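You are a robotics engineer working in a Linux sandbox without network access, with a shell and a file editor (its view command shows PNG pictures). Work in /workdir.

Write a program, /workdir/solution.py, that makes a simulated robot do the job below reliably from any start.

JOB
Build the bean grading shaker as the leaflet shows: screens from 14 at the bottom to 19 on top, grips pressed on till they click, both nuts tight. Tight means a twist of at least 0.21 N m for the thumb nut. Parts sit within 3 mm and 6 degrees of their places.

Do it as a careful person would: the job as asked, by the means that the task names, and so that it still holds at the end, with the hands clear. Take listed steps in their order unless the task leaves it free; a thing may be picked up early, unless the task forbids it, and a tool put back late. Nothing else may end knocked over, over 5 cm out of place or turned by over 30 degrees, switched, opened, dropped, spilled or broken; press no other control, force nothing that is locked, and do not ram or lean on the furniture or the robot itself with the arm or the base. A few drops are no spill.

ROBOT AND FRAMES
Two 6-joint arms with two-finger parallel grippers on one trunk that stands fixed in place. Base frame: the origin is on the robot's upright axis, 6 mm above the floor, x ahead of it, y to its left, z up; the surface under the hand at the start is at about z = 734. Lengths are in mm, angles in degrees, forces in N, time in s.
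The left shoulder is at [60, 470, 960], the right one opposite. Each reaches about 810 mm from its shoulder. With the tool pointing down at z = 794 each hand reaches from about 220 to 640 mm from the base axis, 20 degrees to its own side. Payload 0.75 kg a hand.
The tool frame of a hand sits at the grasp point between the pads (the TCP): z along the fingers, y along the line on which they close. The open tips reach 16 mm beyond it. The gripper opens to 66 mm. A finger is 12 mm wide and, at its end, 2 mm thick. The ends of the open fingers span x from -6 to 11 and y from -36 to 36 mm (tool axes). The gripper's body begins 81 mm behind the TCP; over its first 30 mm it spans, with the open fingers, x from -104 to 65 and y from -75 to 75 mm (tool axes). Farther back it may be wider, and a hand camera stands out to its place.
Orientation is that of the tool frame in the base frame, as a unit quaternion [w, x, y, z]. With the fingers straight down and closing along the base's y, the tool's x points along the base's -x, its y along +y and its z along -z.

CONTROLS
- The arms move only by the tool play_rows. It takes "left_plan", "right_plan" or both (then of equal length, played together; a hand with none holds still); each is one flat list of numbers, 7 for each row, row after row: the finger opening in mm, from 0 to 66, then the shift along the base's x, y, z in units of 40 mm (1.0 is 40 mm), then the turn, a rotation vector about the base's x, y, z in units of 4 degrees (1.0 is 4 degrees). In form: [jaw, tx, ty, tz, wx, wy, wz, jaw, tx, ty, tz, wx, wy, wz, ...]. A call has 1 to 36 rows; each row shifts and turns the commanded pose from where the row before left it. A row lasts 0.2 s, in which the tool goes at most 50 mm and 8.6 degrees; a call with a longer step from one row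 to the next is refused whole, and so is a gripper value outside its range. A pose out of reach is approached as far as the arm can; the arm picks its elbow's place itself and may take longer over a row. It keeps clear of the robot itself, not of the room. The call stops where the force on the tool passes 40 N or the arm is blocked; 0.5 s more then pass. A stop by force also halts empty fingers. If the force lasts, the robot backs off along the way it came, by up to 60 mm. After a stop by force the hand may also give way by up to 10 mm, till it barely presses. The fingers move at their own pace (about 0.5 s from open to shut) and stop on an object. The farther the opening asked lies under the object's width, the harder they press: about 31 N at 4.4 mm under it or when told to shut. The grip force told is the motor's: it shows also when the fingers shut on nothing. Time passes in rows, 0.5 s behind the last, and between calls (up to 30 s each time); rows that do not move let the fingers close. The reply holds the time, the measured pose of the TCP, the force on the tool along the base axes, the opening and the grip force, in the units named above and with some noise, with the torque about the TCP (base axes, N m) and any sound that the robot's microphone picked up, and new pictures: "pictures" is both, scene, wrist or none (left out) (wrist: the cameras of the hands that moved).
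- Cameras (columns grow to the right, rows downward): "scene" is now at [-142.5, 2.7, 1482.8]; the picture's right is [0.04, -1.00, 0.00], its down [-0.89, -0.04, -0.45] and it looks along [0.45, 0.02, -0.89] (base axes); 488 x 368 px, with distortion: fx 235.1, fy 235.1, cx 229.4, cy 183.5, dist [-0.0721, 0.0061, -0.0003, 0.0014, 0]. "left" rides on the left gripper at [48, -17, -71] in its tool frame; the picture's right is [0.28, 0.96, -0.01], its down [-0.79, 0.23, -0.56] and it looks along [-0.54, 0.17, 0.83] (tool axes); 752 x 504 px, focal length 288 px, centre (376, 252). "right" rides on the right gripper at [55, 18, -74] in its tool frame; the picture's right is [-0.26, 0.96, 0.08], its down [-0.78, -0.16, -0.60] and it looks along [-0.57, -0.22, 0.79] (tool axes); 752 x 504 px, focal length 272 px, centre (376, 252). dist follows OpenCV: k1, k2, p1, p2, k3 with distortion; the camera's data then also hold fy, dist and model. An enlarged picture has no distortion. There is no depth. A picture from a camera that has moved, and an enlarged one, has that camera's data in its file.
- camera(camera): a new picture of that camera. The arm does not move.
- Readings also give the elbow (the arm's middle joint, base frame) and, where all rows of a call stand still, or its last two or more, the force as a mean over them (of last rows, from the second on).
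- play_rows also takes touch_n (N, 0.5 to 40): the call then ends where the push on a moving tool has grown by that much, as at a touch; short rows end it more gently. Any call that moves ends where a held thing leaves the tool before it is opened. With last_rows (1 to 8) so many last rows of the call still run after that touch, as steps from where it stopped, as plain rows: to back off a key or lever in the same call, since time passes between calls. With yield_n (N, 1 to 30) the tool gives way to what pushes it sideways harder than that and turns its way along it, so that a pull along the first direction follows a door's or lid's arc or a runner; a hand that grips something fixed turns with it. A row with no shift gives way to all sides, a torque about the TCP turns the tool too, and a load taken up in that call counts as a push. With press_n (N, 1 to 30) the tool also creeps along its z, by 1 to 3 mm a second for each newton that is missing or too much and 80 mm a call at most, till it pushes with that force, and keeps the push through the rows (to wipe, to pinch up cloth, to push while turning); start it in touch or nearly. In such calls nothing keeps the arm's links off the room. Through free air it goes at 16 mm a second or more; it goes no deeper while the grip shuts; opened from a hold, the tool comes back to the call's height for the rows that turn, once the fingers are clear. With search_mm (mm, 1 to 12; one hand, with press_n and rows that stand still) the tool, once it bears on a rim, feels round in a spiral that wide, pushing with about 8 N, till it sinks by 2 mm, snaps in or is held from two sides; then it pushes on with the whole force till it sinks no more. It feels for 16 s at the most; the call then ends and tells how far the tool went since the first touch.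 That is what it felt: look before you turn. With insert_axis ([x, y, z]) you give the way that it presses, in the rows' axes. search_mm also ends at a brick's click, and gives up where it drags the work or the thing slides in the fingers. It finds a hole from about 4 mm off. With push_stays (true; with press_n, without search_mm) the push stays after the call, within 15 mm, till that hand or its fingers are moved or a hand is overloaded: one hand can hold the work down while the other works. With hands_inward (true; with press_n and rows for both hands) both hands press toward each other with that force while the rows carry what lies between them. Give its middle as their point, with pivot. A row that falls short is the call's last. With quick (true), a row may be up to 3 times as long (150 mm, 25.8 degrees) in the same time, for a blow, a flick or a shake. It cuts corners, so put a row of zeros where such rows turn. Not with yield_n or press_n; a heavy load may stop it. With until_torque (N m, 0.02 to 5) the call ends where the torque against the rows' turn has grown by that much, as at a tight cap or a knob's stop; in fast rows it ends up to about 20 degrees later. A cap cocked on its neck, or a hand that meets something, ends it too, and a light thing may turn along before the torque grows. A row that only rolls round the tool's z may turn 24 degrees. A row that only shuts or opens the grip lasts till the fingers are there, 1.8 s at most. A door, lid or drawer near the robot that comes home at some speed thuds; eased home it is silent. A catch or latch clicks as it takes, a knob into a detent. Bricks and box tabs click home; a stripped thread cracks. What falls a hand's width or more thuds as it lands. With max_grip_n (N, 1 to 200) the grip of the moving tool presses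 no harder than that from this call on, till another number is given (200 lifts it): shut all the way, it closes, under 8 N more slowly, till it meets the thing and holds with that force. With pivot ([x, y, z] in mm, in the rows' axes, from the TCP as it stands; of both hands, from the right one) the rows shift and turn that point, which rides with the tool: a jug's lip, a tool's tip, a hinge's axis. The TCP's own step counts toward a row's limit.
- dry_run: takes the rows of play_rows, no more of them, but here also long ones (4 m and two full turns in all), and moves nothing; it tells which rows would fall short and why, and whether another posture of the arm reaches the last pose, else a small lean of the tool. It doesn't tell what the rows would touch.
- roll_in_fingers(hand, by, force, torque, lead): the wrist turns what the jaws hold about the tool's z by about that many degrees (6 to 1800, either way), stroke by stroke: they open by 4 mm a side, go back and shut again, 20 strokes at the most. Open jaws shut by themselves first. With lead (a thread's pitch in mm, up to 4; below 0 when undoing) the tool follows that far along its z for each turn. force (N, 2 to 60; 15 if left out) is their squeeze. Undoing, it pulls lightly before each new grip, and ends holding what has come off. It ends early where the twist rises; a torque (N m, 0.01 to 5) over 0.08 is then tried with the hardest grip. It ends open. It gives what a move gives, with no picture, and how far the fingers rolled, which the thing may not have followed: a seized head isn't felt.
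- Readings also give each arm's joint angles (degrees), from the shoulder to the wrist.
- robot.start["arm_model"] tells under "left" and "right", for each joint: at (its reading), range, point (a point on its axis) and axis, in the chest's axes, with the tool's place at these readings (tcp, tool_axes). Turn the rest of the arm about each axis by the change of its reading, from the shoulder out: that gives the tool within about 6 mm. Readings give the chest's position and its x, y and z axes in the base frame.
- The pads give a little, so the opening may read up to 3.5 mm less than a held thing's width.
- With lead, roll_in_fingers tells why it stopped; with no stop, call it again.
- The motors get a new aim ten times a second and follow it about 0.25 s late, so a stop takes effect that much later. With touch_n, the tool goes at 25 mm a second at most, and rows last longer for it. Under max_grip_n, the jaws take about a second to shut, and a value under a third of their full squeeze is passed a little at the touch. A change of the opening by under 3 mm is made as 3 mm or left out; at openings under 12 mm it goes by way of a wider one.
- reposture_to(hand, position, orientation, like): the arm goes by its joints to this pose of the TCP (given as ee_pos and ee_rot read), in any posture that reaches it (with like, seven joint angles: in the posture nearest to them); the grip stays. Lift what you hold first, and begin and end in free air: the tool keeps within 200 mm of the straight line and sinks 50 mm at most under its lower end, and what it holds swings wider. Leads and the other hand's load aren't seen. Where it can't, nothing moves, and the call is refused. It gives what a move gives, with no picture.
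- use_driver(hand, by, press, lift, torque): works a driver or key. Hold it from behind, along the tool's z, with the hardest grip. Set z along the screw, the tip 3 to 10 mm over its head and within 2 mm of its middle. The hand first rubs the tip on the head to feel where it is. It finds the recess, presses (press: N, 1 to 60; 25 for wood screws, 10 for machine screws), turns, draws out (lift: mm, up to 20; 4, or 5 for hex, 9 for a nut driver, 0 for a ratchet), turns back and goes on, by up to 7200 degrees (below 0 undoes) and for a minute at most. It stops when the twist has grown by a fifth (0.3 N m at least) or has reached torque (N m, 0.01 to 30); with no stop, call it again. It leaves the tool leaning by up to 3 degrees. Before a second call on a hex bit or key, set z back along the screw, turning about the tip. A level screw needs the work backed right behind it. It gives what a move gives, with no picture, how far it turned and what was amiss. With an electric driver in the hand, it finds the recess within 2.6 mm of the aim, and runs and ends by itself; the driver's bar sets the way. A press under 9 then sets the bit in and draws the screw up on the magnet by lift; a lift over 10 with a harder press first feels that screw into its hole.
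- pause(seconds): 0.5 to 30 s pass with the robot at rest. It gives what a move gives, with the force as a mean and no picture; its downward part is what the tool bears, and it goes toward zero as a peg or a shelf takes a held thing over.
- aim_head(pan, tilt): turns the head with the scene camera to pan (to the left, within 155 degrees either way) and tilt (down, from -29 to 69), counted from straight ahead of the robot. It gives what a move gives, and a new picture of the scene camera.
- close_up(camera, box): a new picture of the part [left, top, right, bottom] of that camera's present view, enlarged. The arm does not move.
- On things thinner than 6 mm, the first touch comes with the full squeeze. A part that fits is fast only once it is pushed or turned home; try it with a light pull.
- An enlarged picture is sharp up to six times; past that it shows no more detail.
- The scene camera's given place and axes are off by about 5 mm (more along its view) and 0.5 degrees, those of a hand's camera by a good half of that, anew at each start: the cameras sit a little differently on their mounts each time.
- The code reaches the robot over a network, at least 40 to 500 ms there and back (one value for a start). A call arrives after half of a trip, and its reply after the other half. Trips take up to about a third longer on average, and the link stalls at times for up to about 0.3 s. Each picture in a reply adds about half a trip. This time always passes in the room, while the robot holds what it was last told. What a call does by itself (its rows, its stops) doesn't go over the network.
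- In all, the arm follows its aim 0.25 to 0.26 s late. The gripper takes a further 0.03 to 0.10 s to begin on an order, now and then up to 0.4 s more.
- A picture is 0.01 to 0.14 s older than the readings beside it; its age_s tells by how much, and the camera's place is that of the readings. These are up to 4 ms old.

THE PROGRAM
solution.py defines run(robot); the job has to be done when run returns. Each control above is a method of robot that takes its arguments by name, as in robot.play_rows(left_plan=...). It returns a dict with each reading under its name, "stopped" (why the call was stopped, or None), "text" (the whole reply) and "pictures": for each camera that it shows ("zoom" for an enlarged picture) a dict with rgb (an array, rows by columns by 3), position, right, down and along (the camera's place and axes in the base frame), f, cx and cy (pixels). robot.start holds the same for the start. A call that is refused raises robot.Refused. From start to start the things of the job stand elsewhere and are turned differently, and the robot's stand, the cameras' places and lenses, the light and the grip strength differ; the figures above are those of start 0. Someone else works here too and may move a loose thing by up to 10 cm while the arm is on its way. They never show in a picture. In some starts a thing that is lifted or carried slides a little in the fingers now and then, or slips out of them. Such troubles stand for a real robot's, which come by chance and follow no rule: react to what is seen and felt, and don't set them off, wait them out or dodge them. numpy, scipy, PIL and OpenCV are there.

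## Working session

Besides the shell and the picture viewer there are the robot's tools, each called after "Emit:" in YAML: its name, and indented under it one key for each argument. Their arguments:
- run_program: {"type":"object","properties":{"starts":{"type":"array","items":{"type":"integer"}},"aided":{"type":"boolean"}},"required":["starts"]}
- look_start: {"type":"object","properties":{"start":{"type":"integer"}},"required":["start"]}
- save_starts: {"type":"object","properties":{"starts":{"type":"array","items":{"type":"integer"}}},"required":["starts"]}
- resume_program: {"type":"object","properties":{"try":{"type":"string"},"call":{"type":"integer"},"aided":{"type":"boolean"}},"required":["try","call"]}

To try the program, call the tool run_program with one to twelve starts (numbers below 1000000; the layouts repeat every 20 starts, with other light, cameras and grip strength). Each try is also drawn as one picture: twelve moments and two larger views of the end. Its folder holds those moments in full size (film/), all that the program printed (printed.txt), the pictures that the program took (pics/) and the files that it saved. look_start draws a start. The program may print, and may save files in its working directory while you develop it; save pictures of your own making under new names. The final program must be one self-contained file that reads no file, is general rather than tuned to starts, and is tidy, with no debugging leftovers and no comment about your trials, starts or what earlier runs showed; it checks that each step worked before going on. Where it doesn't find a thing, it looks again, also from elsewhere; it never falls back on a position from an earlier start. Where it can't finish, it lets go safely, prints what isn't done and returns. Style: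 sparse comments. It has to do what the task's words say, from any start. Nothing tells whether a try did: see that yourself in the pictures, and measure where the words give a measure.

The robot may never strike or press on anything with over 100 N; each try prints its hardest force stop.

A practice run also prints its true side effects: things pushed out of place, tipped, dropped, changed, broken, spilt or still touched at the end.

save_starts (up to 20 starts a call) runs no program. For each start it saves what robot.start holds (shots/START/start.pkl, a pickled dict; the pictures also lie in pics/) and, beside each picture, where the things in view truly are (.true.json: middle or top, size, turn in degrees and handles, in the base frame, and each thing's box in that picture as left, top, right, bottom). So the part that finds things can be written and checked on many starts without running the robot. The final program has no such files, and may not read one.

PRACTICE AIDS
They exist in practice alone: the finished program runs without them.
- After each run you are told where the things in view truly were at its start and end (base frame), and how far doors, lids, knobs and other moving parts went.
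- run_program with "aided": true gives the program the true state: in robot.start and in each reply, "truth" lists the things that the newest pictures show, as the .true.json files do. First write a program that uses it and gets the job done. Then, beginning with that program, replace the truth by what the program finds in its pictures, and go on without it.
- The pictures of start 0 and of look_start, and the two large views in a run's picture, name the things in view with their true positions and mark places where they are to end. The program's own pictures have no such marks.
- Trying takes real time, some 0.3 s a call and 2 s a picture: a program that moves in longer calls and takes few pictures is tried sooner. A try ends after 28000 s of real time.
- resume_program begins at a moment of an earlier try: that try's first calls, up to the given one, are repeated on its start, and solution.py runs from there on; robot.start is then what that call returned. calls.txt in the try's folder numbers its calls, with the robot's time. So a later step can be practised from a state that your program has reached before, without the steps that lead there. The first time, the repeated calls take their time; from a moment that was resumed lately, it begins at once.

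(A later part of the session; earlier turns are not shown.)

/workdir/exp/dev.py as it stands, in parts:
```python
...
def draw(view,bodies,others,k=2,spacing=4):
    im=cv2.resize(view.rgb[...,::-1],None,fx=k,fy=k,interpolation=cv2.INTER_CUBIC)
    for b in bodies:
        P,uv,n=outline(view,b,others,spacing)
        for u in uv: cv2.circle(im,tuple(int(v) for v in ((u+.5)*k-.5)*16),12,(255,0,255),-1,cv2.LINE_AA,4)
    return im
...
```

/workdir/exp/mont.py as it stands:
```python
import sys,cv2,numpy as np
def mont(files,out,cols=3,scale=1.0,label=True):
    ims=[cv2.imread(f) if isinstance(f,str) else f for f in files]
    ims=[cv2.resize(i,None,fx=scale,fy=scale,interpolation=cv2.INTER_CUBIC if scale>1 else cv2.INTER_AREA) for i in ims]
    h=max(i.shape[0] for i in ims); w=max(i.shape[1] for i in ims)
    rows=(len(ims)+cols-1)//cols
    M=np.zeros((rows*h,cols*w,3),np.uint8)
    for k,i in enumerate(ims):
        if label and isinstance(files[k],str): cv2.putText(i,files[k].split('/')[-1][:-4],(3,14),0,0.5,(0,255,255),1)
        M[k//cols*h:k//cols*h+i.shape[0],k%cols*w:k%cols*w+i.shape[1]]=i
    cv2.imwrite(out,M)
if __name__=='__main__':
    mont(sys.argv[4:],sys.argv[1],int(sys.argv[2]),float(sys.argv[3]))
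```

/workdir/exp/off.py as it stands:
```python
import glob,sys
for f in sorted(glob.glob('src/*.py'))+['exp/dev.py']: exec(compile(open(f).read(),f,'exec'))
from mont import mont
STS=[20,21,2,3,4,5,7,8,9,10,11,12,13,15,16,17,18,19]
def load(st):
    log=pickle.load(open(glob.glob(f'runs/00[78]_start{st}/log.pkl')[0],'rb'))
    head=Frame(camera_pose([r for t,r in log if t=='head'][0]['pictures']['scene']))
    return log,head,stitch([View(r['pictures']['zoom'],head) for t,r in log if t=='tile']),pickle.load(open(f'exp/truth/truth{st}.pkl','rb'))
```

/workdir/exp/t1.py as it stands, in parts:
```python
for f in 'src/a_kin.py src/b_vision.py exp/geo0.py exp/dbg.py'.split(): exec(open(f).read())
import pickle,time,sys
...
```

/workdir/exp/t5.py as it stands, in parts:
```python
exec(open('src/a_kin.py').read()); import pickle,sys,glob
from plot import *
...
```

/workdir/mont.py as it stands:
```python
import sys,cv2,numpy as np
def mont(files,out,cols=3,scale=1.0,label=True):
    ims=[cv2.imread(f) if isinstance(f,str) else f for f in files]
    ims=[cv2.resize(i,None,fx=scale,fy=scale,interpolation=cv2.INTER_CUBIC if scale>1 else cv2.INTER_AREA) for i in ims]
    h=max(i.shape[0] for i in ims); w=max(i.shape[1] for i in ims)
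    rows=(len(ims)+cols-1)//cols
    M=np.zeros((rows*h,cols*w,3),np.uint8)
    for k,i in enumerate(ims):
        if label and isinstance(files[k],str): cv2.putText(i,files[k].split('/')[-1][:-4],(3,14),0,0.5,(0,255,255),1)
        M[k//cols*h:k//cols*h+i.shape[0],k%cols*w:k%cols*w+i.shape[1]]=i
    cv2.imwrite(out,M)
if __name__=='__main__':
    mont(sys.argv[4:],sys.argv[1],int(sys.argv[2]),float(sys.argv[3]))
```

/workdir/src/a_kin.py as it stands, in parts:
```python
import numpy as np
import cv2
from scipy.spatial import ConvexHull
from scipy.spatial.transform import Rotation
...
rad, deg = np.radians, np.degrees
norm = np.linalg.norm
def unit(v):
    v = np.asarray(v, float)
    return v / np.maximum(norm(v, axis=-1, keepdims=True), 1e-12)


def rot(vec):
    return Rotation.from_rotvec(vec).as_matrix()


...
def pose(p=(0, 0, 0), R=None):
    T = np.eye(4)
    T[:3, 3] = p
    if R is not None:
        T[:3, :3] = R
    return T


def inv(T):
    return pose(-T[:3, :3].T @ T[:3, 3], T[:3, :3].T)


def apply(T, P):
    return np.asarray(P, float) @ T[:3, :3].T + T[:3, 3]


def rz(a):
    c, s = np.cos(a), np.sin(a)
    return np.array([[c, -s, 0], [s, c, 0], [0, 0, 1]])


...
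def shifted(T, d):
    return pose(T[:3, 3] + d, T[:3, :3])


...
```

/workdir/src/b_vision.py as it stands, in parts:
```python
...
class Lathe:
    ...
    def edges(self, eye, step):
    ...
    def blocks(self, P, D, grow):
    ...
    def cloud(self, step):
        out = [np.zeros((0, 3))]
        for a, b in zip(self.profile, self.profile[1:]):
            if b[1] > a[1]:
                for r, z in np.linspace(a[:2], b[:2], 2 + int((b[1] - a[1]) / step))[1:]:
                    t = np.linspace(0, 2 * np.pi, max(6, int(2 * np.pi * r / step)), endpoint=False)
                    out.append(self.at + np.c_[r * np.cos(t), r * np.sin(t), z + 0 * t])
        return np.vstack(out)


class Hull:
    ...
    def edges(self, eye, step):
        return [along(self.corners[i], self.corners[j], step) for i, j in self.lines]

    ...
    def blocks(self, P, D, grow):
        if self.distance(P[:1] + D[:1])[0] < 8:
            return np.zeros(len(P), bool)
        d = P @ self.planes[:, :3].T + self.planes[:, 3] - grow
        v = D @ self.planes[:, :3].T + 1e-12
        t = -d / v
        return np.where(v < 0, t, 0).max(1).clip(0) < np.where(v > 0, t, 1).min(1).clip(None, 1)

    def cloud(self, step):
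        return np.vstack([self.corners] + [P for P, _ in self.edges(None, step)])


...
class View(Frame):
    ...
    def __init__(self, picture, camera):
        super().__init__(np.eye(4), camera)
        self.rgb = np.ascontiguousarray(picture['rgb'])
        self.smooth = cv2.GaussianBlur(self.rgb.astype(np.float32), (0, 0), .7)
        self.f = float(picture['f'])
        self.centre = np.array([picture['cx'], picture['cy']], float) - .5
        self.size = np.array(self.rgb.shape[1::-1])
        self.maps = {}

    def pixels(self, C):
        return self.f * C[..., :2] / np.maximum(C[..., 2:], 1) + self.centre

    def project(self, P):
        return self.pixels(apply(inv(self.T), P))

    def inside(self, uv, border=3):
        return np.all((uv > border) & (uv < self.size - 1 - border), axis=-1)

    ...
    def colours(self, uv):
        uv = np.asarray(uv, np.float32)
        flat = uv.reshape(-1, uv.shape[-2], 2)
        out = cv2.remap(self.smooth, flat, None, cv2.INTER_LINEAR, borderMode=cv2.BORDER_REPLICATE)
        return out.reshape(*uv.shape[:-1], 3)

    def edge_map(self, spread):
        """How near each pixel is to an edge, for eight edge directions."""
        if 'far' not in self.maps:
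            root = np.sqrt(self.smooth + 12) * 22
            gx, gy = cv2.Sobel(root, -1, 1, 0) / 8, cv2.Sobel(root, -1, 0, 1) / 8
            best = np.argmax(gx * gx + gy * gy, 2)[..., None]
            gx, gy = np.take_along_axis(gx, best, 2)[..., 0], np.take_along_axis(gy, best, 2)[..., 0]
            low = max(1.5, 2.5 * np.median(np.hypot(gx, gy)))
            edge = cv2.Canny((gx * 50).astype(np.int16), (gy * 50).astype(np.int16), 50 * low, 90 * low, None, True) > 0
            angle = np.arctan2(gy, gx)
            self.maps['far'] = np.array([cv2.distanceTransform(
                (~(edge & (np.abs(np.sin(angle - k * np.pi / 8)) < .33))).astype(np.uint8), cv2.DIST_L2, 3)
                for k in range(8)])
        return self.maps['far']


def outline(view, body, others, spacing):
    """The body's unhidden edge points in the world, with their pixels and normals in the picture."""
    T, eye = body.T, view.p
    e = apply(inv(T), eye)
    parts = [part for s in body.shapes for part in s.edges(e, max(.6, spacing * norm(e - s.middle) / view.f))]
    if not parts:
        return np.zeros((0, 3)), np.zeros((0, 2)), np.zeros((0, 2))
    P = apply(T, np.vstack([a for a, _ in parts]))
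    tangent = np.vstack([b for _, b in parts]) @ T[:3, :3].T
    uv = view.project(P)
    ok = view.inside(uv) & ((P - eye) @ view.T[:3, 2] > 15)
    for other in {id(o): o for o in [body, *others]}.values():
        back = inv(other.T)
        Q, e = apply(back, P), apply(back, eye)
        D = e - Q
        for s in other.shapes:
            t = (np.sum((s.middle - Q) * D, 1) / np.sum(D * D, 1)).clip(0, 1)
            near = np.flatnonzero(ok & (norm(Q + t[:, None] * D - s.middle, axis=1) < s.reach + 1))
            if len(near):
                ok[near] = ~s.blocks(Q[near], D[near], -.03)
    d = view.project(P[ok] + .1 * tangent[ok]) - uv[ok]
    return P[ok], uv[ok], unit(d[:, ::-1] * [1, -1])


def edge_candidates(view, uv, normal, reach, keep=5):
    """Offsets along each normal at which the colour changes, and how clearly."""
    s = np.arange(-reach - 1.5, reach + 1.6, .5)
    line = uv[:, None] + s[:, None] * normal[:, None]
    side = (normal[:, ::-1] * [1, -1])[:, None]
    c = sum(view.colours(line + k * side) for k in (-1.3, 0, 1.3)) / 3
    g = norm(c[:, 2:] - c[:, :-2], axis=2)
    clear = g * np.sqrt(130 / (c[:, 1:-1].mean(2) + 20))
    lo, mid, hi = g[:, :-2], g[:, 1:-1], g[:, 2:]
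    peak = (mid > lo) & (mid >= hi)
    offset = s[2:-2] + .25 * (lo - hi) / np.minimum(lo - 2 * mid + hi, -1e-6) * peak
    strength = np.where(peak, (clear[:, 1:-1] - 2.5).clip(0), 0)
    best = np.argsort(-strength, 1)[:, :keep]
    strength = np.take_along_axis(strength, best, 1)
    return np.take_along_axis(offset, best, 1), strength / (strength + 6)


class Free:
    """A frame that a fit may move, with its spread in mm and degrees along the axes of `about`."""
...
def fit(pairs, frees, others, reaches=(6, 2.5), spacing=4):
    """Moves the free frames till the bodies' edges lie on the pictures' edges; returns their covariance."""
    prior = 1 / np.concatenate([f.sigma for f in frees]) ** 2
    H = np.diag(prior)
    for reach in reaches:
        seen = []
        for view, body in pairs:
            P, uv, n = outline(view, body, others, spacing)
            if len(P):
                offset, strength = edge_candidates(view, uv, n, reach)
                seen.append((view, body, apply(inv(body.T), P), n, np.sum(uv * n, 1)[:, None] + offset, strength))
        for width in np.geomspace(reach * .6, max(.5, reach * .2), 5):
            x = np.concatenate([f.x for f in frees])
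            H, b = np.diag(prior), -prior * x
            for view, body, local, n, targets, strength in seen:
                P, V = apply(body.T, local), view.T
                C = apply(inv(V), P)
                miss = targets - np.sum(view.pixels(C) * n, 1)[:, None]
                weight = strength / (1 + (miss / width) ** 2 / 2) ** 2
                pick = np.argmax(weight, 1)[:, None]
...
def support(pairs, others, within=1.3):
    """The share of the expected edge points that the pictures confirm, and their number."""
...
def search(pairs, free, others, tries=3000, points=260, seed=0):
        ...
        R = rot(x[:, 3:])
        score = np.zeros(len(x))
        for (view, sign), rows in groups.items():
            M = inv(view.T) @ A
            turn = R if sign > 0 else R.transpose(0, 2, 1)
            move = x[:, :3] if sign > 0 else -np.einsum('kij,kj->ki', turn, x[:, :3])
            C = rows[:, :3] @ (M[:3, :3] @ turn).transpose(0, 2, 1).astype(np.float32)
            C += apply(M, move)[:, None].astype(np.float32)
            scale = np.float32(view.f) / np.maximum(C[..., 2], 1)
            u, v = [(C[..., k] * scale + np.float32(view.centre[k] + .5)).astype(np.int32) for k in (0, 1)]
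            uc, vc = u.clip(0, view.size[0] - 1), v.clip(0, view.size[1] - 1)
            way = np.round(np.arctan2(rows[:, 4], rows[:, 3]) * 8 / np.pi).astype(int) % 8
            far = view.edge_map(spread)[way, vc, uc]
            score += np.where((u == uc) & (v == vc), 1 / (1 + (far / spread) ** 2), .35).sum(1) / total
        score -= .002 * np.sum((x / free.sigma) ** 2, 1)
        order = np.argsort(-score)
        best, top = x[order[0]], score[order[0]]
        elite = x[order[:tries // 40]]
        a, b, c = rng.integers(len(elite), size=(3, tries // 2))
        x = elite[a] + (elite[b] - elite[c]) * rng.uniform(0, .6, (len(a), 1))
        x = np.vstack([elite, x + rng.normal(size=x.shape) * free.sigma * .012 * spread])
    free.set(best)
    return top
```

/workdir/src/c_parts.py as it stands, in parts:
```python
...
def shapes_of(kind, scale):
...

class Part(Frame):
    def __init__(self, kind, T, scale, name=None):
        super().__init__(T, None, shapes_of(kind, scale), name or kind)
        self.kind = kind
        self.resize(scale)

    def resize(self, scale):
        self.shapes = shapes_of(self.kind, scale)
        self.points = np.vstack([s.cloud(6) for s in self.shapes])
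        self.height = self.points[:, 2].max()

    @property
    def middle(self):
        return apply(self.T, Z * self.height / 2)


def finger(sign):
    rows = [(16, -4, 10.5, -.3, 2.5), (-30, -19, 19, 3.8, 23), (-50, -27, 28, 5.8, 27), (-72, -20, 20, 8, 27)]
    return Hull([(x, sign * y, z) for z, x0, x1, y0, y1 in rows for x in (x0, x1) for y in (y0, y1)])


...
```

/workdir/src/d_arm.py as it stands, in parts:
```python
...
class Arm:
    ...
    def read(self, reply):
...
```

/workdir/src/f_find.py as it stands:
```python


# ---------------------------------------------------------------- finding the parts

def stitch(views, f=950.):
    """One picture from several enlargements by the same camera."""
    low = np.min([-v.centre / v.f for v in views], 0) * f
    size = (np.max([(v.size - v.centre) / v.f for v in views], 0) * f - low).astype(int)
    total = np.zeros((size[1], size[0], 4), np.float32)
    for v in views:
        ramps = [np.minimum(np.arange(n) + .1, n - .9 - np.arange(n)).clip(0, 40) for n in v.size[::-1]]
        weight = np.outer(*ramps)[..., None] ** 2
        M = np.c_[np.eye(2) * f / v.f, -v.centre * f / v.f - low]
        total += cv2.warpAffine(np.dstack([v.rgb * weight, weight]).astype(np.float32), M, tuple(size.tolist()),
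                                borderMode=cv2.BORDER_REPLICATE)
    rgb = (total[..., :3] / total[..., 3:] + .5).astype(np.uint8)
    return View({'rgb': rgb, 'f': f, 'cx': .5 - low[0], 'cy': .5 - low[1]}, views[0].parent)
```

View /tmp/a.png

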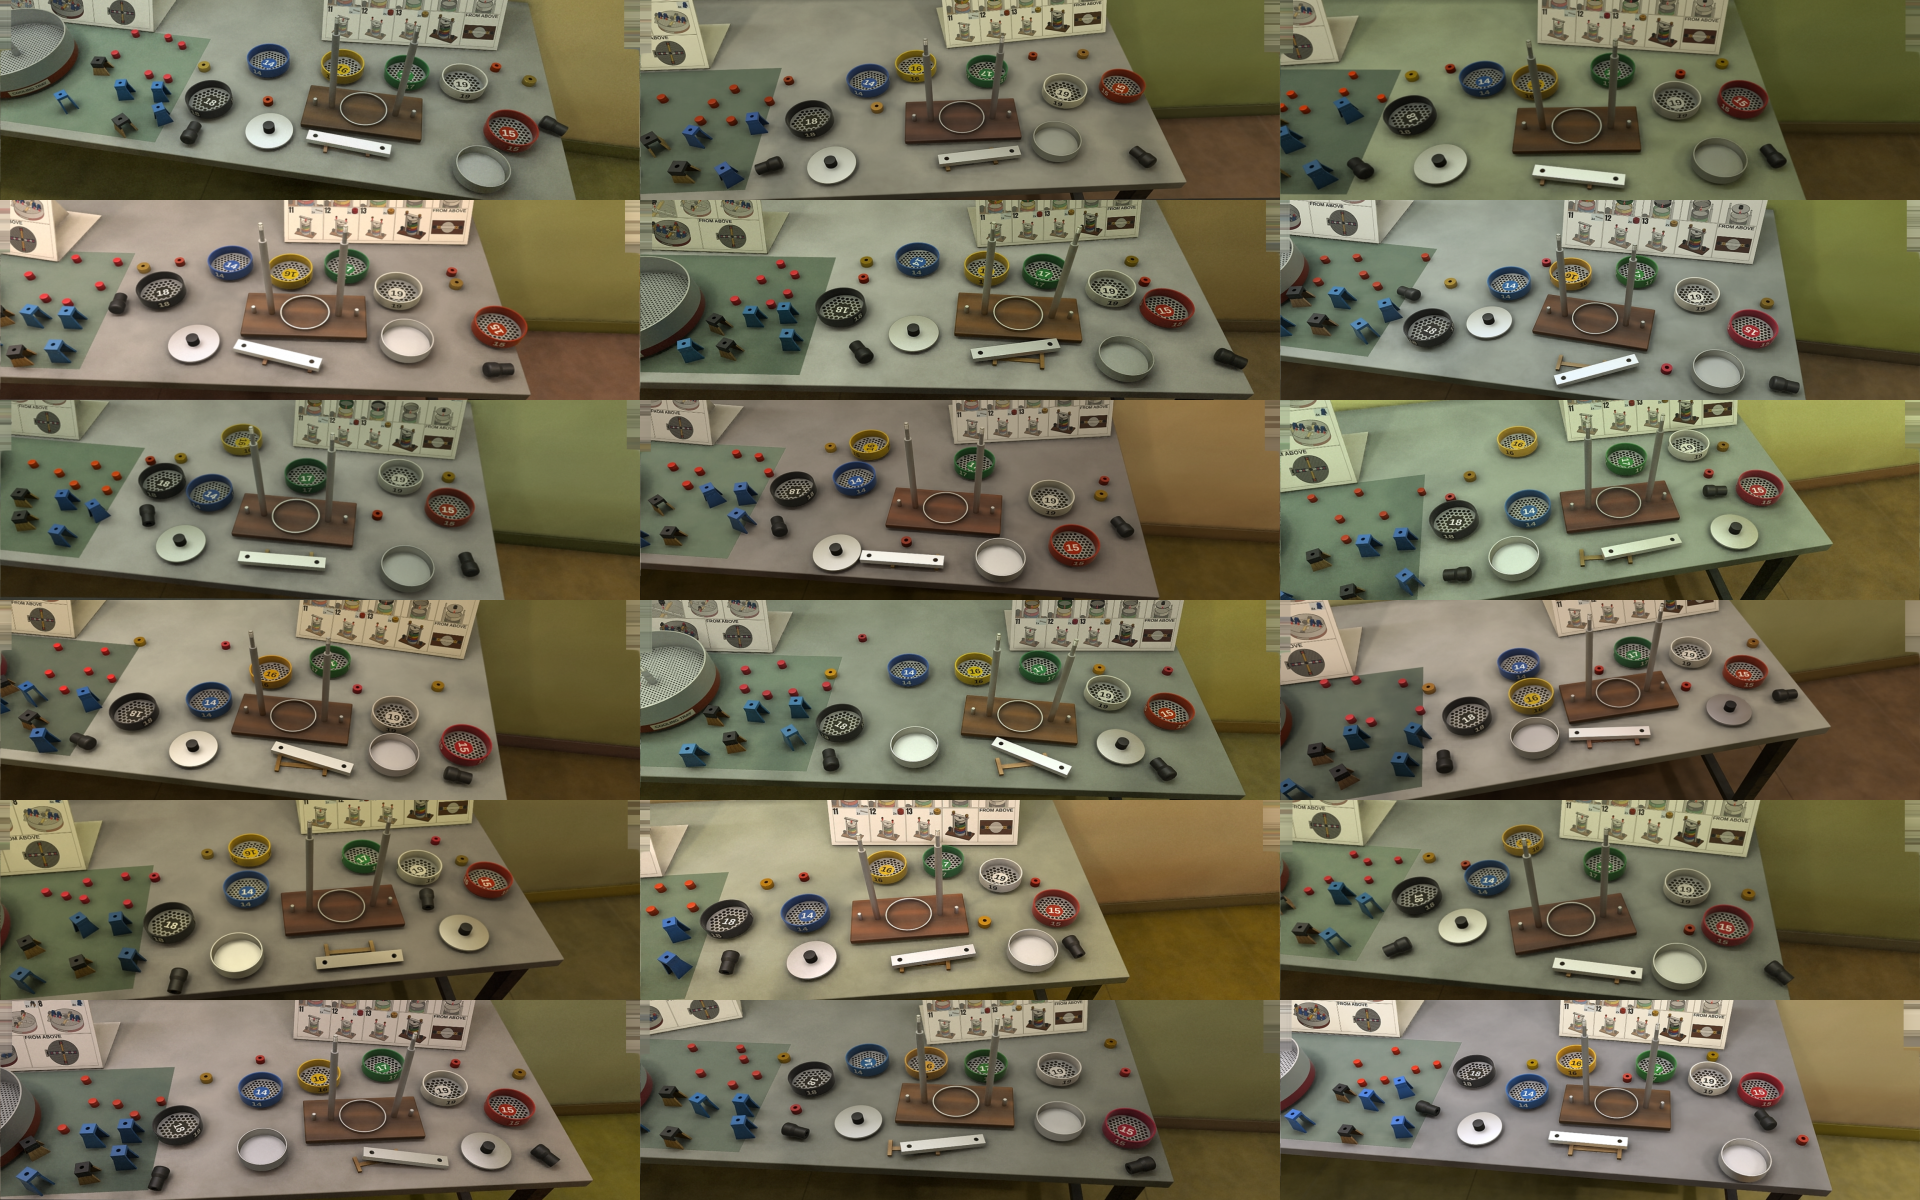

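View /tmp/b.png

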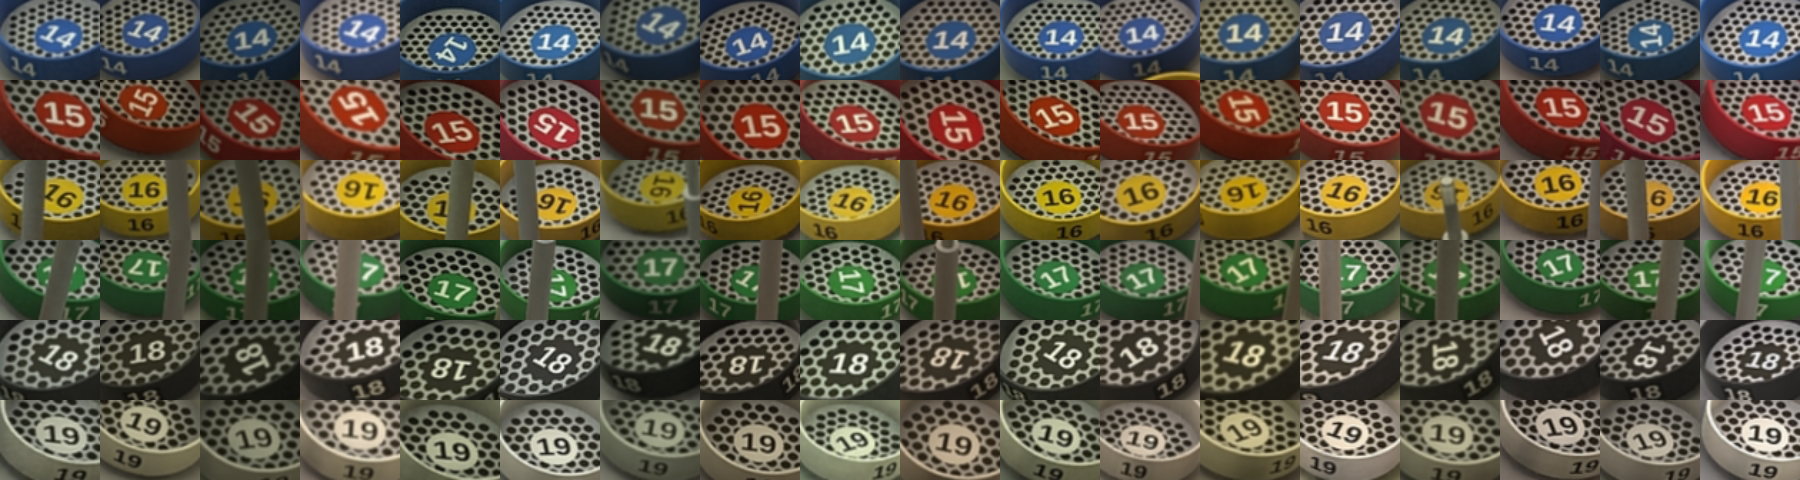

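```bash
cd /workdir && python3 - <<'E'
s=open('src/b_vision.py').read()
s=s.replace("""                offset, strength = edge_candidates(view, uv, n, reach)
                seen.append""","""                offset, strength = edge_candidates(view, uv, n, reach)
                strength /= 1 + len(P) * (.04 * view.f / norm(P.mean(0) - view.p)) ** 2
                seen.append""")
s=s.replace("        self.maps = {}\n","")
i=s.index("    def edge_map(self, spread):"); j=s.index("def outline(")
s=s[:i]+'''    @cached_property
    def edge_map(self):
        """How far each pixel is from an edge, for eight edge directions."""
        root = np.sqrt(self.smooth + 12) * 22
        gx, gy = cv2.Sobel(root, -1, 1, 0) / 8, cv2.Sobel(root, -1, 0, 1) / 8
        best = np.argmax(gx * gx + gy * gy, 2)[..., None]
        gx, gy = np.take_along_axis(gx, best, 2)[..., 0], np.take_along_axis(gy, best, 2)[..., 0]
        low = max(1.5, 2.5 * np.median(np.hypot(gx, gy)))
        edge = cv2.Canny((gx * 50).astype(np.int16), (gy * 50).astype(np.int16), 50 * low, 90 * low, None, True) > 0
        angle = np.arctan2(gy, gx)
        masks = [edge & (np.abs(np.sin(angle - k * np.pi / 8)) < .33) for k in range(8)]
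        return np.array([cv2.distanceTransform((~m).astype(np.uint8), cv2.DIST_L2, 3) for m in masks])

    def nearness(self, uv, normal, spread):
        way = np.round(np.arctan2(normal[:, 1], normal[:, 0]) * 8 / np.pi).astype(int) % 8
        u, v = (uv[..., 0] + .5).astype(np.int32), (uv[..., 1] + .5).astype(np.int32)
        uc, vc = u.clip(0, self.size[0] - 1), v.clip(0, self.size[1] - 1)
        return np.where((u == uc) & (v == vc), 1 / (1 + (self.edge_map[way, vc, uc] / spread) ** 2), .35)


'''+s[j:]
i=s.index("            scale = np.float32(view.f)"); j=s.index("        score -= .002")
s=s[:i]+"            score += view.nearness(view.pixels(C), rows[:, 3:], spread).sum(1) / total\n"+s[j:]
i=s.index("def outline("); j=s.index("def edge_candidates(")
s=s[:i]+'''def unhidden(view, P, bodies):
    eye = view.p
    ok = view.inside(view.project(P)) & ((P - eye) @ view.T[:3, 2] > 15)
    for body in dict.fromkeys(bodies) if ok.any() else ():
        back = inv(body.T)
        Q = apply(back, P)
        D = apply(back, eye) - Q
        for s in body.shapes:
            t = (np.sum((s.middle - Q) * D, 1) / np.sum(D * D, 1)).clip(0, 1)
            near = np.flatnonzero(ok & (norm(Q + t[:, None] * D - s.middle, axis=1) < s.reach + 1))
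            if len(near):
                ok[near] = ~s.blocks(Q[near], D[near], -.03)
    return ok


def outline(view, body, others, spacing):
    """The body's unhidden edge points in the world, with their pixels and normals in the picture."""
    T = body.T
    e = apply(inv(T), view.p)
    lines = [line for s in body.shapes for line in s.edges(e, max(.6, spacing * norm(e - s.middle) / view.f))]
    P = apply(T, np.vstack([a for a, _ in lines]))
    ok = unhidden(view, P, [body, *others])
    P, tangent = P[ok], np.vstack([b for _, b in lines])[ok] @ T[:3, :3].T
    uv = view.project(P)
    return P, uv, unit((view.project(P + .1 * tangent) - uv)[:, ::-1] * [1, -1])


'''+s[j:]
s=s.replace("self.centre = np.array([picture['cx'], picture['cy']], float) - .5","self.centre = np.array([picture['cx'] - .5, picture['cy'] - .5], np.float32)")
open('src/b_vision.py','w').write(s)
s=open('src/a_kin.py').read()
s=s.replace("import numpy as np\nimport cv2\n","from functools import cached_property\nfrom itertools import product\n\nimport cv2\nimport numpy as np\n")
open('src/a_kin.py','w').write(s)
s=open('src/c_parts.py').read()
i=s.index("class Part("); j=s.index("def finger(")
s=s[:i]+'''KIT = [('pan', 'catch pan', 'pale'), ('screen', 'screen 14', 'blue'), ('screen', 'screen 15', 'red'),
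       ('screen', 'screen 16', 'yellow'), ('screen', 'screen 17', 'green'), ('screen', 'screen 18', 'dark'),
       ('screen', 'screen 19', 'pale'), ('base', 'base', 'wood'), ('lid', 'lid', 'pale'), ('bar', 'clamp bar', 'pale'),
       ('grip', 'grip', 'dark'), ('grip', 'grip', 'dark'), ('buffer', 'buffer', 'red'), ('buffer', 'buffer', 'red'),
       ('nut', 'thumb nut', 'yellow'), ('nut', 'thumb nut', 'yellow')]
TABLE = 738.0  # The work frame is laid through the table top; each arm's place in it is measured.


def rings(*rows):
    a = np.linspace(0, 2 * np.pi, 24, endpoint=False)
    return np.vstack([np.c_[r * np.cos(a), r * np.sin(a), z + 0 * a] for r, z in rows])


# Points that show a part's own colour, and points that are much darker.
SKINS = {
    'pan': (rings((48, 14), (48, 30), (45.4, 18), (45.4, 29)), None),
    'screen': (rings((48, 14), (48, 30), (45.4, 18), (45.4, 29)), None),
    'base': (rings((20, 16), (35, 16), (55, 16)), None),
    'lid': (rings((28, 10.5), (40, 10.5)), rings((6, 30.3))),
    'bar': (np.array([(x, y, 13.1) for x in range(-50, 51, 10) for y in (-6, 6)]), None),
    'grip': (rings((12.6, 7), (12.6, 17), (15.6, 34), (15.6, 41), (8, 48.1)), None),
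    'buffer': (rings((7.5, 14.9), (10.5, 8)), rings((1.5, 14.9))),
    'nut': (rings((9, 15), (13.4, 8)), rings((1.5, 15)))}


class Part(Frame):
    def __init__(self, kind, name, colour, scale, T):
        super().__init__(T)
        self.kind, self.name, self.colour = kind, name, colour
        self.resize(scale)

    def resize(self, scale):
        self.scale, self.shapes = scale, shapes_of(self.kind, scale)
        self.points = np.vstack([s.cloud(6) for s in self.shapes])
        self.height = self.points[:, 2].max()
        self.radius = np.abs(self.points[:, 1]).max()

    @property
    def middle(self):
        return apply(self.T, Z * self.height / 2)

    def resting(self, tilt, yaw):
        """The pose in which it lies on a top at height 0, with its middle over the origin."""
        R = rz(rad(yaw)) @ rot(X * rad(tilt))
        middle = R[:, 2] * self.height / 2
        return pose([-middle[0], -middle[1], -(self.points @ R[2]).min()], R)

    def rests(self, fallen=False):
        if self.kind == 'base':
            return [self.resting(0, yaw) for yaw in range(-135, -44, 3)]
        if self.kind == 'bar':
            return [shifted(self.resting(tilt, yaw), 5 * Z) for yaw in range(-180, 0, 4) for tilt in (0, 90)[:1 + fallen]]
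        if self.kind == 'grip':
            return [self.resting(0, 0), self.resting(180, 0)] + [self.resting(84, yaw) for yaw in range(0, 360, 15)]
        if self.kind in ('nut', 'buffer') and fallen:
            return [self.resting(0, 0)] + [self.resting(90, yaw) for yaw in range(0, 180, 20)]
        return [self.resting(0, 0)]

    def sliding(self, mm, degrees):
        """Its freedom on the table; the bar may also lean on its ribs."""
        lean = self.kind == 'bar'
        return Free(self, [mm, mm, lean * min(mm, 4)], [lean * degrees, lean * degrees, degrees], pose(self.middle))


'''+s[j:]
open('src/c_parts.py','w').write(s)
s=open('src/b_vision.py').read()
s=s.replace("""            if b[1] > a[1]:
                for r, z in np.linspace(a[:2], b[:2], 2 + int((b[1] - a[1]) / step))[1:]:""","""            if b[1] > a[1]:
                for r, z in np.linspace(a[:2], b[:2], 2 + int((b[1] - a[1]) / step))[int(a[1] > 0):]:""")
open('src/b_vision.py','w').write(s)
E
cat >> src/f_find.py <<'E'


HUES = {'red': (-25, 22), 'yellow': (26, 72), 'green': (85, 175), 'blue': (180, 260), 'wood': (0, 45)}


def coloured(rgb, grey, colour):
    """Which pixels have the named colour, judged against the grey of the table."""
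    hsv = cv2.cvtColor((rgb / grey).astype(np.float32).reshape(1, -1, 3), cv2.COLOR_RGB2HSV)
    hue, saturation, value = hsv.reshape(rgb.shape).T
    if colour == 'dark':
        return ((value < .55) & (saturation < .45)).T
    if colour == 'pale':
        return ((value > .5) & (saturation < .3)).T
    low, high = HUES[colour]
    return (((hue - low) % 360 < high - low) & (saturation > (.3 if colour == 'wood' else .42))).T


def table_spots(step):
    return np.array(list(product(np.arange(200, 780, step), np.arange(-600, 540, step), [TABLE])))


def table_grey(view):
    spots = table_spots(15)
    return np.median(view.colours(view.project(spots[np.all(np.abs(spots[:, :2] - [470, -30]) < [200, 300], 1)])), 0)


def likeness(view, grey, part, others):
    """How well the colours at the part's place agree with the part, from 0 to 1."""
    def sample(points):
        P = apply(part.T, points * part.scale)
        P = P[unhidden(view, P, [part, *others])]
        return view.colours(view.project(P)) if len(P) > 3 else None

    skin, mark = SKINS[part.kind]
    skin = sample(skin)
    if skin is None:
        return 0.0
    share = coloured(skin, grey, part.colour).mean()
    mark = None if mark is None or part.T[2, 2] < .7 else sample(mark)
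    if mark is not None:
        share *= np.interp(np.median(mark.max(1)) / np.percentile(skin.max(1), 70), [.6, .85], [1, 0])
    floor = sample(rings((24, 9.5), (30, 9.5), (36, 9.5))) if part.kind in ('screen', 'pan') else None
    if floor is not None:
        low, high = np.percentile(floor.mean(1), [20, 80])
        share *= (low < .7 * high) == (part.kind == 'screen')
    return share


def scan(view, grey, part, others, fallen):
    """The resting poses whose outline and colour suit the picture best."""
    spots = table_spots(4 if part.radius > 20 else 2.5)
    skin = SKINS[part.kind][0][::5] if part.radius > 20 else rings((6, 14))[::4]
    uv = view.project(spots[:, None] + skin * part.scale).round().astype(int).clip(0, view.size - 1)
    hits = coloured(view.smooth, grey, part.colour)[uv[..., 1], uv[..., 0]]
    spots = spots[hits.mean(1) > .45]
    for other in others:
        if other.radius > 20:
            d = np.abs(apply(inv(other.T), spots)[:, :2])
            d[:, 0] = (d[:, 0] - other.points[:, 0].max() + other.radius).clip(0)
            spots = spots[norm(d, axis=1) > other.radius + .7 * part.radius]
    found, cells = [], (spots[:, :2] // 160) @ [100, 1]
    for cell in np.unique(cells):
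        here = spots[cells == cell]
        middle = here.mean(0)
        for rest in part.rests(fallen):
            part.T = shifted(rest, middle)
            P, _, normal = outline(view, part, [], {'base': 20, 'bar': 12}.get(part.kind, 3 + part.radius / 8))
            if len(P) > 10:
                score = view.nearness(view.project(P + (here - middle)[:, None]), normal, 3).mean(1)
                found += [(score[i], shifted(rest, here[i])) for i in peaks(score, here, 3)]
    found.sort(key=lambda item: -item[0])
    ends = np.array([apply(T, [(0, 0, 0), (0, 0, part.height)]).ravel() for _, T in found])
    return [found[i][1] for i in peaks(np.array([score for score, _ in found]), ends, 10)]


def peaks(score, places, count):
    score, out = score.copy(), []
    while len(out) < count and np.any(score > 0):
        out.append(np.argmax(score))
        score[norm(places - places[out[-1]], axis=1) < 14] = 0
    return out


def find(view, part, others, fallen=False):
    """Puts the part where the picture shows it; returns how sure that is, from 0 to 1."""
    grey, best = table_grey(view), (0.0, part.T)
    for T in scan(view, grey, part, others, fallen):
        part.T = T
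        if likeness(view, grey, part, others) < .25:
            continue
        slack = Free(part, [4, 4, 6], 0, pose(part.p, view.T[:3, :3]))
        for free in part.sliding(4, 6), None:
            fit([(view, part)], [free or slack.again()], others, (4, 2.5), 3)
            T = part.T if free else T
        share, count = support([(view, part)], others)
        best = max(best, (share * min(1, count / 25) * min(1, likeness(view, grey, part, others) / .85), T),
                   key=lambda item: item[0])
    part.T = best[1]
    return best[0]
E
python3 - <<'E'
s=open('/workdir/src/f_find.py').read()
s=s.replace("""        slack = Free(part, [4, 4, 6], 0, pose(part.p, view.T[:3, :3]))
        for free in part.sliding(4, 6), None:
            fit([(view, part)], [free or slack.again()], others, (4, 2.5), 3)
            T = part.T if free else T
""","""        fit([(view, part)], [part.sliding(4, 6)], others, (5, 2.5), 3)
        T = part.T
        if part.radius > 20:
            fit([(view, part)], [Free(part, 25, 0)], others, (4, 2.5), 3)
""")
open('/workdir/src/f_find.py','w').write(s)
E
cat > exp/t7.py <<'E'
exec(open('exp/off.py').read())
ims=[]
for st in [int(a) for a in sys.argv[1:]] or STS:
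    log,head,v,truth=load(st); t0=time.time(); parts=[]; scale=1.; out=[]
    for k in KIT:
        if k[0]=='base':
            z=head.p[2]; pairs=[(v,p) for p in parts]
            fit(pairs,[Free(head,[0,0,30],0,pose(head.p))]+[p.sliding(30,0) for p in parts],parts,(4,3,2.5))
            scale=(z-TABLE)/(head.p[2]-TABLE); c=np.r_[head.p[:2],TABLE]
            for p in parts+[head]: p.T=pose(c+scale*(p.p-c),p.T[:3,:3])
            for p in parts: p.resize(scale)
        p=Part(*k,scale,np.eye(4)); t1=time.time(); sc=find(v,p,parts); parts.append(p)
        nm={'screen 14':'blue','screen 15':'red g','screen 16':'yellow','screen 17':'green','screen 18':'black','screen 19':'white'}.get(p.name,p.name)
        d=min([norm(p.middle[:2]-t['centre'][:2]) for t in truth if nm in t['name']]+[999])
        out.append(f'{p.name[-3:]} {sc:.2f}'+(f'/{d:.0f}!' if d>25 else ''))
    print(st,f's={scale:.3f} {time.time()-t0:.0f}s',' '.join(out),flush=True)
    pickle.dump((scale,[p.T for p in parts]),open(f'/tmp/det{st}.pkl','wb'))
    cv2.imwrite(f'/tmp/det{st}.png',draw(v,parts,parts,1,5)[int(v.centre[1]-230):int(v.centre[1]+250)])
E
(python3 exp/t7.py 20 21 2 3 4 5 7 8 9 > /tmp/o1 2>&1 &  python3 exp/t7.py 10 11 12 13 15 16 17 18 19 > /tmp/o2 2>&1; wait); cat /tmp/o1 /tmp/o2
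```

```text
20 s=1.035 14s pan 0.82  14 0.85  15 0.74  16 0.85  17 0.00/613!  18 0.75  19 0.96 ase 0.77 lid 0.99 bar 0.99 rip 0.81 rip 0.81 fer 1.00 fer 1.00 nut 1.00 nut 1.00
21 s=0.961 13s pan 0.85  14 0.84  15 0.86  16 0.80  17 0.00/584!  18 0.77  19 0.95 ase 0.30/999! lid 1.00 bar 0.99 rip 0.84 rip 0.76 fer 0.98 fer 0.98 nut 1.00 nut 1.00
2 s=1.023 13s pan 0.92  14 0.82  15 0.87  16 0.73  17 0.00/583!  18 0.73  19 0.95 ase 0.90/999! lid 1.00 bar 0.99 rip 0.86 rip 0.85 fer 1.00 fer 1.00 nut 1.00 nut 1.00
3 s=1.034 13s pan 0.91  14 0.78  15 0.69  16 0.68  17 0.00/581!  18 0.76  19 0.52 ase 0.29 lid 0.99 bar 0.95 rip 0.85 rip 0.80 fer 1.00 fer 1.00 nut 1.00 nut 1.00
4 s=1.033 15s pan 0.75  14 0.81  15 0.80  16 0.87  17 0.39  18 0.79  19 0.96 ase 0.91 lid 1.00 bar 1.00 rip 0.95 rip 0.84 fer 1.00 fer 1.00 nut 1.00 nut 1.00
5 s=0.948 14s pan 0.81  14 0.77  15 0.59  16 0.84  17 0.00/597!  18 0.81  19 0.97 ase 0.90 lid 1.00 bar 1.00 rip 0.89 rip 0.89 fer 1.00 fer 1.00 nut 1.00 nut 1.00
7 s=1.020 14s pan 0.90  14 0.74  15 0.82  16 0.68  17 0.42  18 0.85  19 0.95 ase 0.60 lid 1.00 bar 0.98 rip 0.90 rip 0.85 fer 1.00 fer 1.00 nut 0.98 nut 0.96
8 s=0.981 14s pan 0.96  14 0.85  15 0.84  16 0.91  17 0.00/618!  18 0.78  19 0.95 ase 0.91 lid 1.00 bar 1.00 rip 0.86 rip 0.85 fer 1.00 fer 1.00 nut 1.00 nut 1.00
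9 s=0.997 15s pan 0.94  14 0.79  15 0.85  16 0.95  17 0.00/629!  18 0.79  19 0.94 ase 0.91/999! lid 1.00 bar 0.97 rip 0.89 rip 0.85 fer 1.00 fer 1.00 nut 1.00 nut 1.00
10 s=0.971 13s pan 0.91  14 0.80  15 0.79  16 0.67  17 0.48  18 0.73  19 0.94 ase 0.90 lid 1.00 bar 0.99 rip 0.89 rip 0.82 fer 1.00 fer 1.00 nut 1.00 nut 0.98
11 s=0.957 14s pan 0.94  14 0.87  15 0.89  16 0.67  17 0.69  18 0.80  19 0.97 ase 0.92 lid 0.99 bar 1.00 rip 0.82 rip 0.85 fer 1.00 fer 1.00 nut 1.00 nut 0.98
12 s=0.987 14s pan 0.89  14 0.79  15 0.85  16 0.97  17 0.00/658!  18 0.75  19 0.96 ase 0.80/999! lid 1.00 bar 1.00 rip 0.81 rip 0.78 fer 1.00 fer 1.00 nut 1.00 nut 1.00
13 s=1.030 13s pan 0.76  14 0.79  15 0.92  16 0.42  17 0.50  18 0.79  19 0.86 ase 0.92/999! lid 0.99 bar 0.79 rip 0.88 rip 0.95 fer 1.00 fer 1.00 nut 1.00 nut 1.00
15 s=0.988 13s pan 0.96  14 0.78  15 0.82  16 0.72  17 0.00/607!  18 0.76  19 0.96 ase 0.91/999! lid 1.00 bar 1.00 rip 0.78 rip 0.83 fer 1.00 fer 1.00 nut 1.00 nut 1.00
16 s=1.022 15s pan 0.93  14 0.78  15 0.85  16 0.92  17 0.00/605!  18 0.79  19 0.96 ase 0.80 lid 1.00 bar 1.00 rip 0.93 rip 0.93 fer 1.00 fer 1.00 nut 1.00 nut 1.00
17 s=0.987 14s pan 0.94  14 0.85  15 0.85  16 0.76  17 0.60  18 0.82  19 0.96 ase 0.44 lid 1.00 bar 0.98 rip 0.99 rip 0.92 fer 1.00 fer 1.00 nut 1.00 nut 1.00
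18 s=0.994 13s pan 0.98  14 0.84  15 0.88  16 0.72  17 0.00/606!  18 0.77  19 0.96 ase 0.91 lid 1.00 bar 0.97 rip 0.96 rip 0.97 fer 1.00 fer 1.00 nut 1.00 nut 1.00
19 s=0.971 13s pan 0.98  14 0.88  15 0.86  16 0.86  17 0.58  18 0.73  19 0.97 ase 0.74 lid 0.99 bar 0.99 rip 0.89 rip 0.85 fer 1.00 fer 1.00 nut 1.00 nut 1.00
```

```bash
cd /workdir && cat > exp/t8.py <<'E'
exec(open('exp/off.py').read())
S={}
for st in STS:
    log,head,v,truth=load(st); scale,Ts=pickle.load(open(f'/tmp/det{st}.pkl','rb'))
    parts=[Part(*k,scale,T) for k,T in zip(KIT,Ts)]; grey=table_grey(v)
    if norm(parts[4].p[:2])<100:
        t=[t for t in truth if 'green' in t['name']][0]; t2=[t for t in truth if 'yellow' in t['name']][0]
        parts[4].T=pose(parts[3].p+t['centre']-t2['centre'])
    for p in parts:
        P=apply(p.T,SKINS[p.kind][0]*scale); c=v.colours(v.project(P[unhidden(v,P,parts)]))
        h=cv2.cvtColor((c/grey).astype(np.float32)[None],cv2.COLOR_RGB2HSV)[0]; h[:,0]=(h[:,0]+60)%360-60
        S.setdefault(p.name,[]).append(np.percentile(h,[20,80],axis=0))
    S.setdefault('grey',[]).append([grey,grey])
for k,a in S.items():
    a=np.array(a); print(k,a[:,0].min(0),a[:,1].max(0),np.median(a,(0,1)))
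E
python3 exp/t8.py
```

```text
catch pan [-18.8    0.02   0.47] [258.3    0.13   1.07] [77.44  0.04  0.76]
screen 14 [214.46   0.39   0.44] [227.72   0.67   0.92] [220.87   0.53   0.67]
screen 15 [-14.62   0.46   0.48] [14.39  0.82  0.92] [5.48 0.64 0.65]
screen 16 [34.86  0.13  0.62] [50.64  0.88  1.22] [44.91  0.7   0.87]
screen 17 [113.34   0.28   0.33] [147.75   0.56   0.8 ] [128.66   0.41   0.51]
screen 18 [-44.65   0.01   0.18] [280.5    0.13   0.54] [100.92   0.04   0.34]
screen 19 [-21.11   0.01   0.6 ] [272.66   0.19   1.13] [50.09  0.08  0.9 ]
base [7.71 0.21 0.5 ] [30.22  0.52  1.  ] [21.24  0.34  0.75]
lid [-18.53   0.02   1.02] [273.01   0.17   2.27] [218.78   0.07   1.7 ]
clamp bar [47.65  0.04  1.39] [289.62   0.2    2.67] [224.71   0.09   2.05]
grip [2.62 0.02 0.14] [258.04   0.23   0.63] [54.96  0.06  0.37]
buffer [-6.58  0.55  0.44] [17.67  0.87  1.54] [6.79 0.66 0.91]
thumb nut [35.6   0.53  0.54] [48.48  0.92  1.59] [42.53  0.75  0.88]
grey [104.22  99.6   79.8 ] [149.57 140.52 124.9 ] [124.25 124.93 106.52]
```

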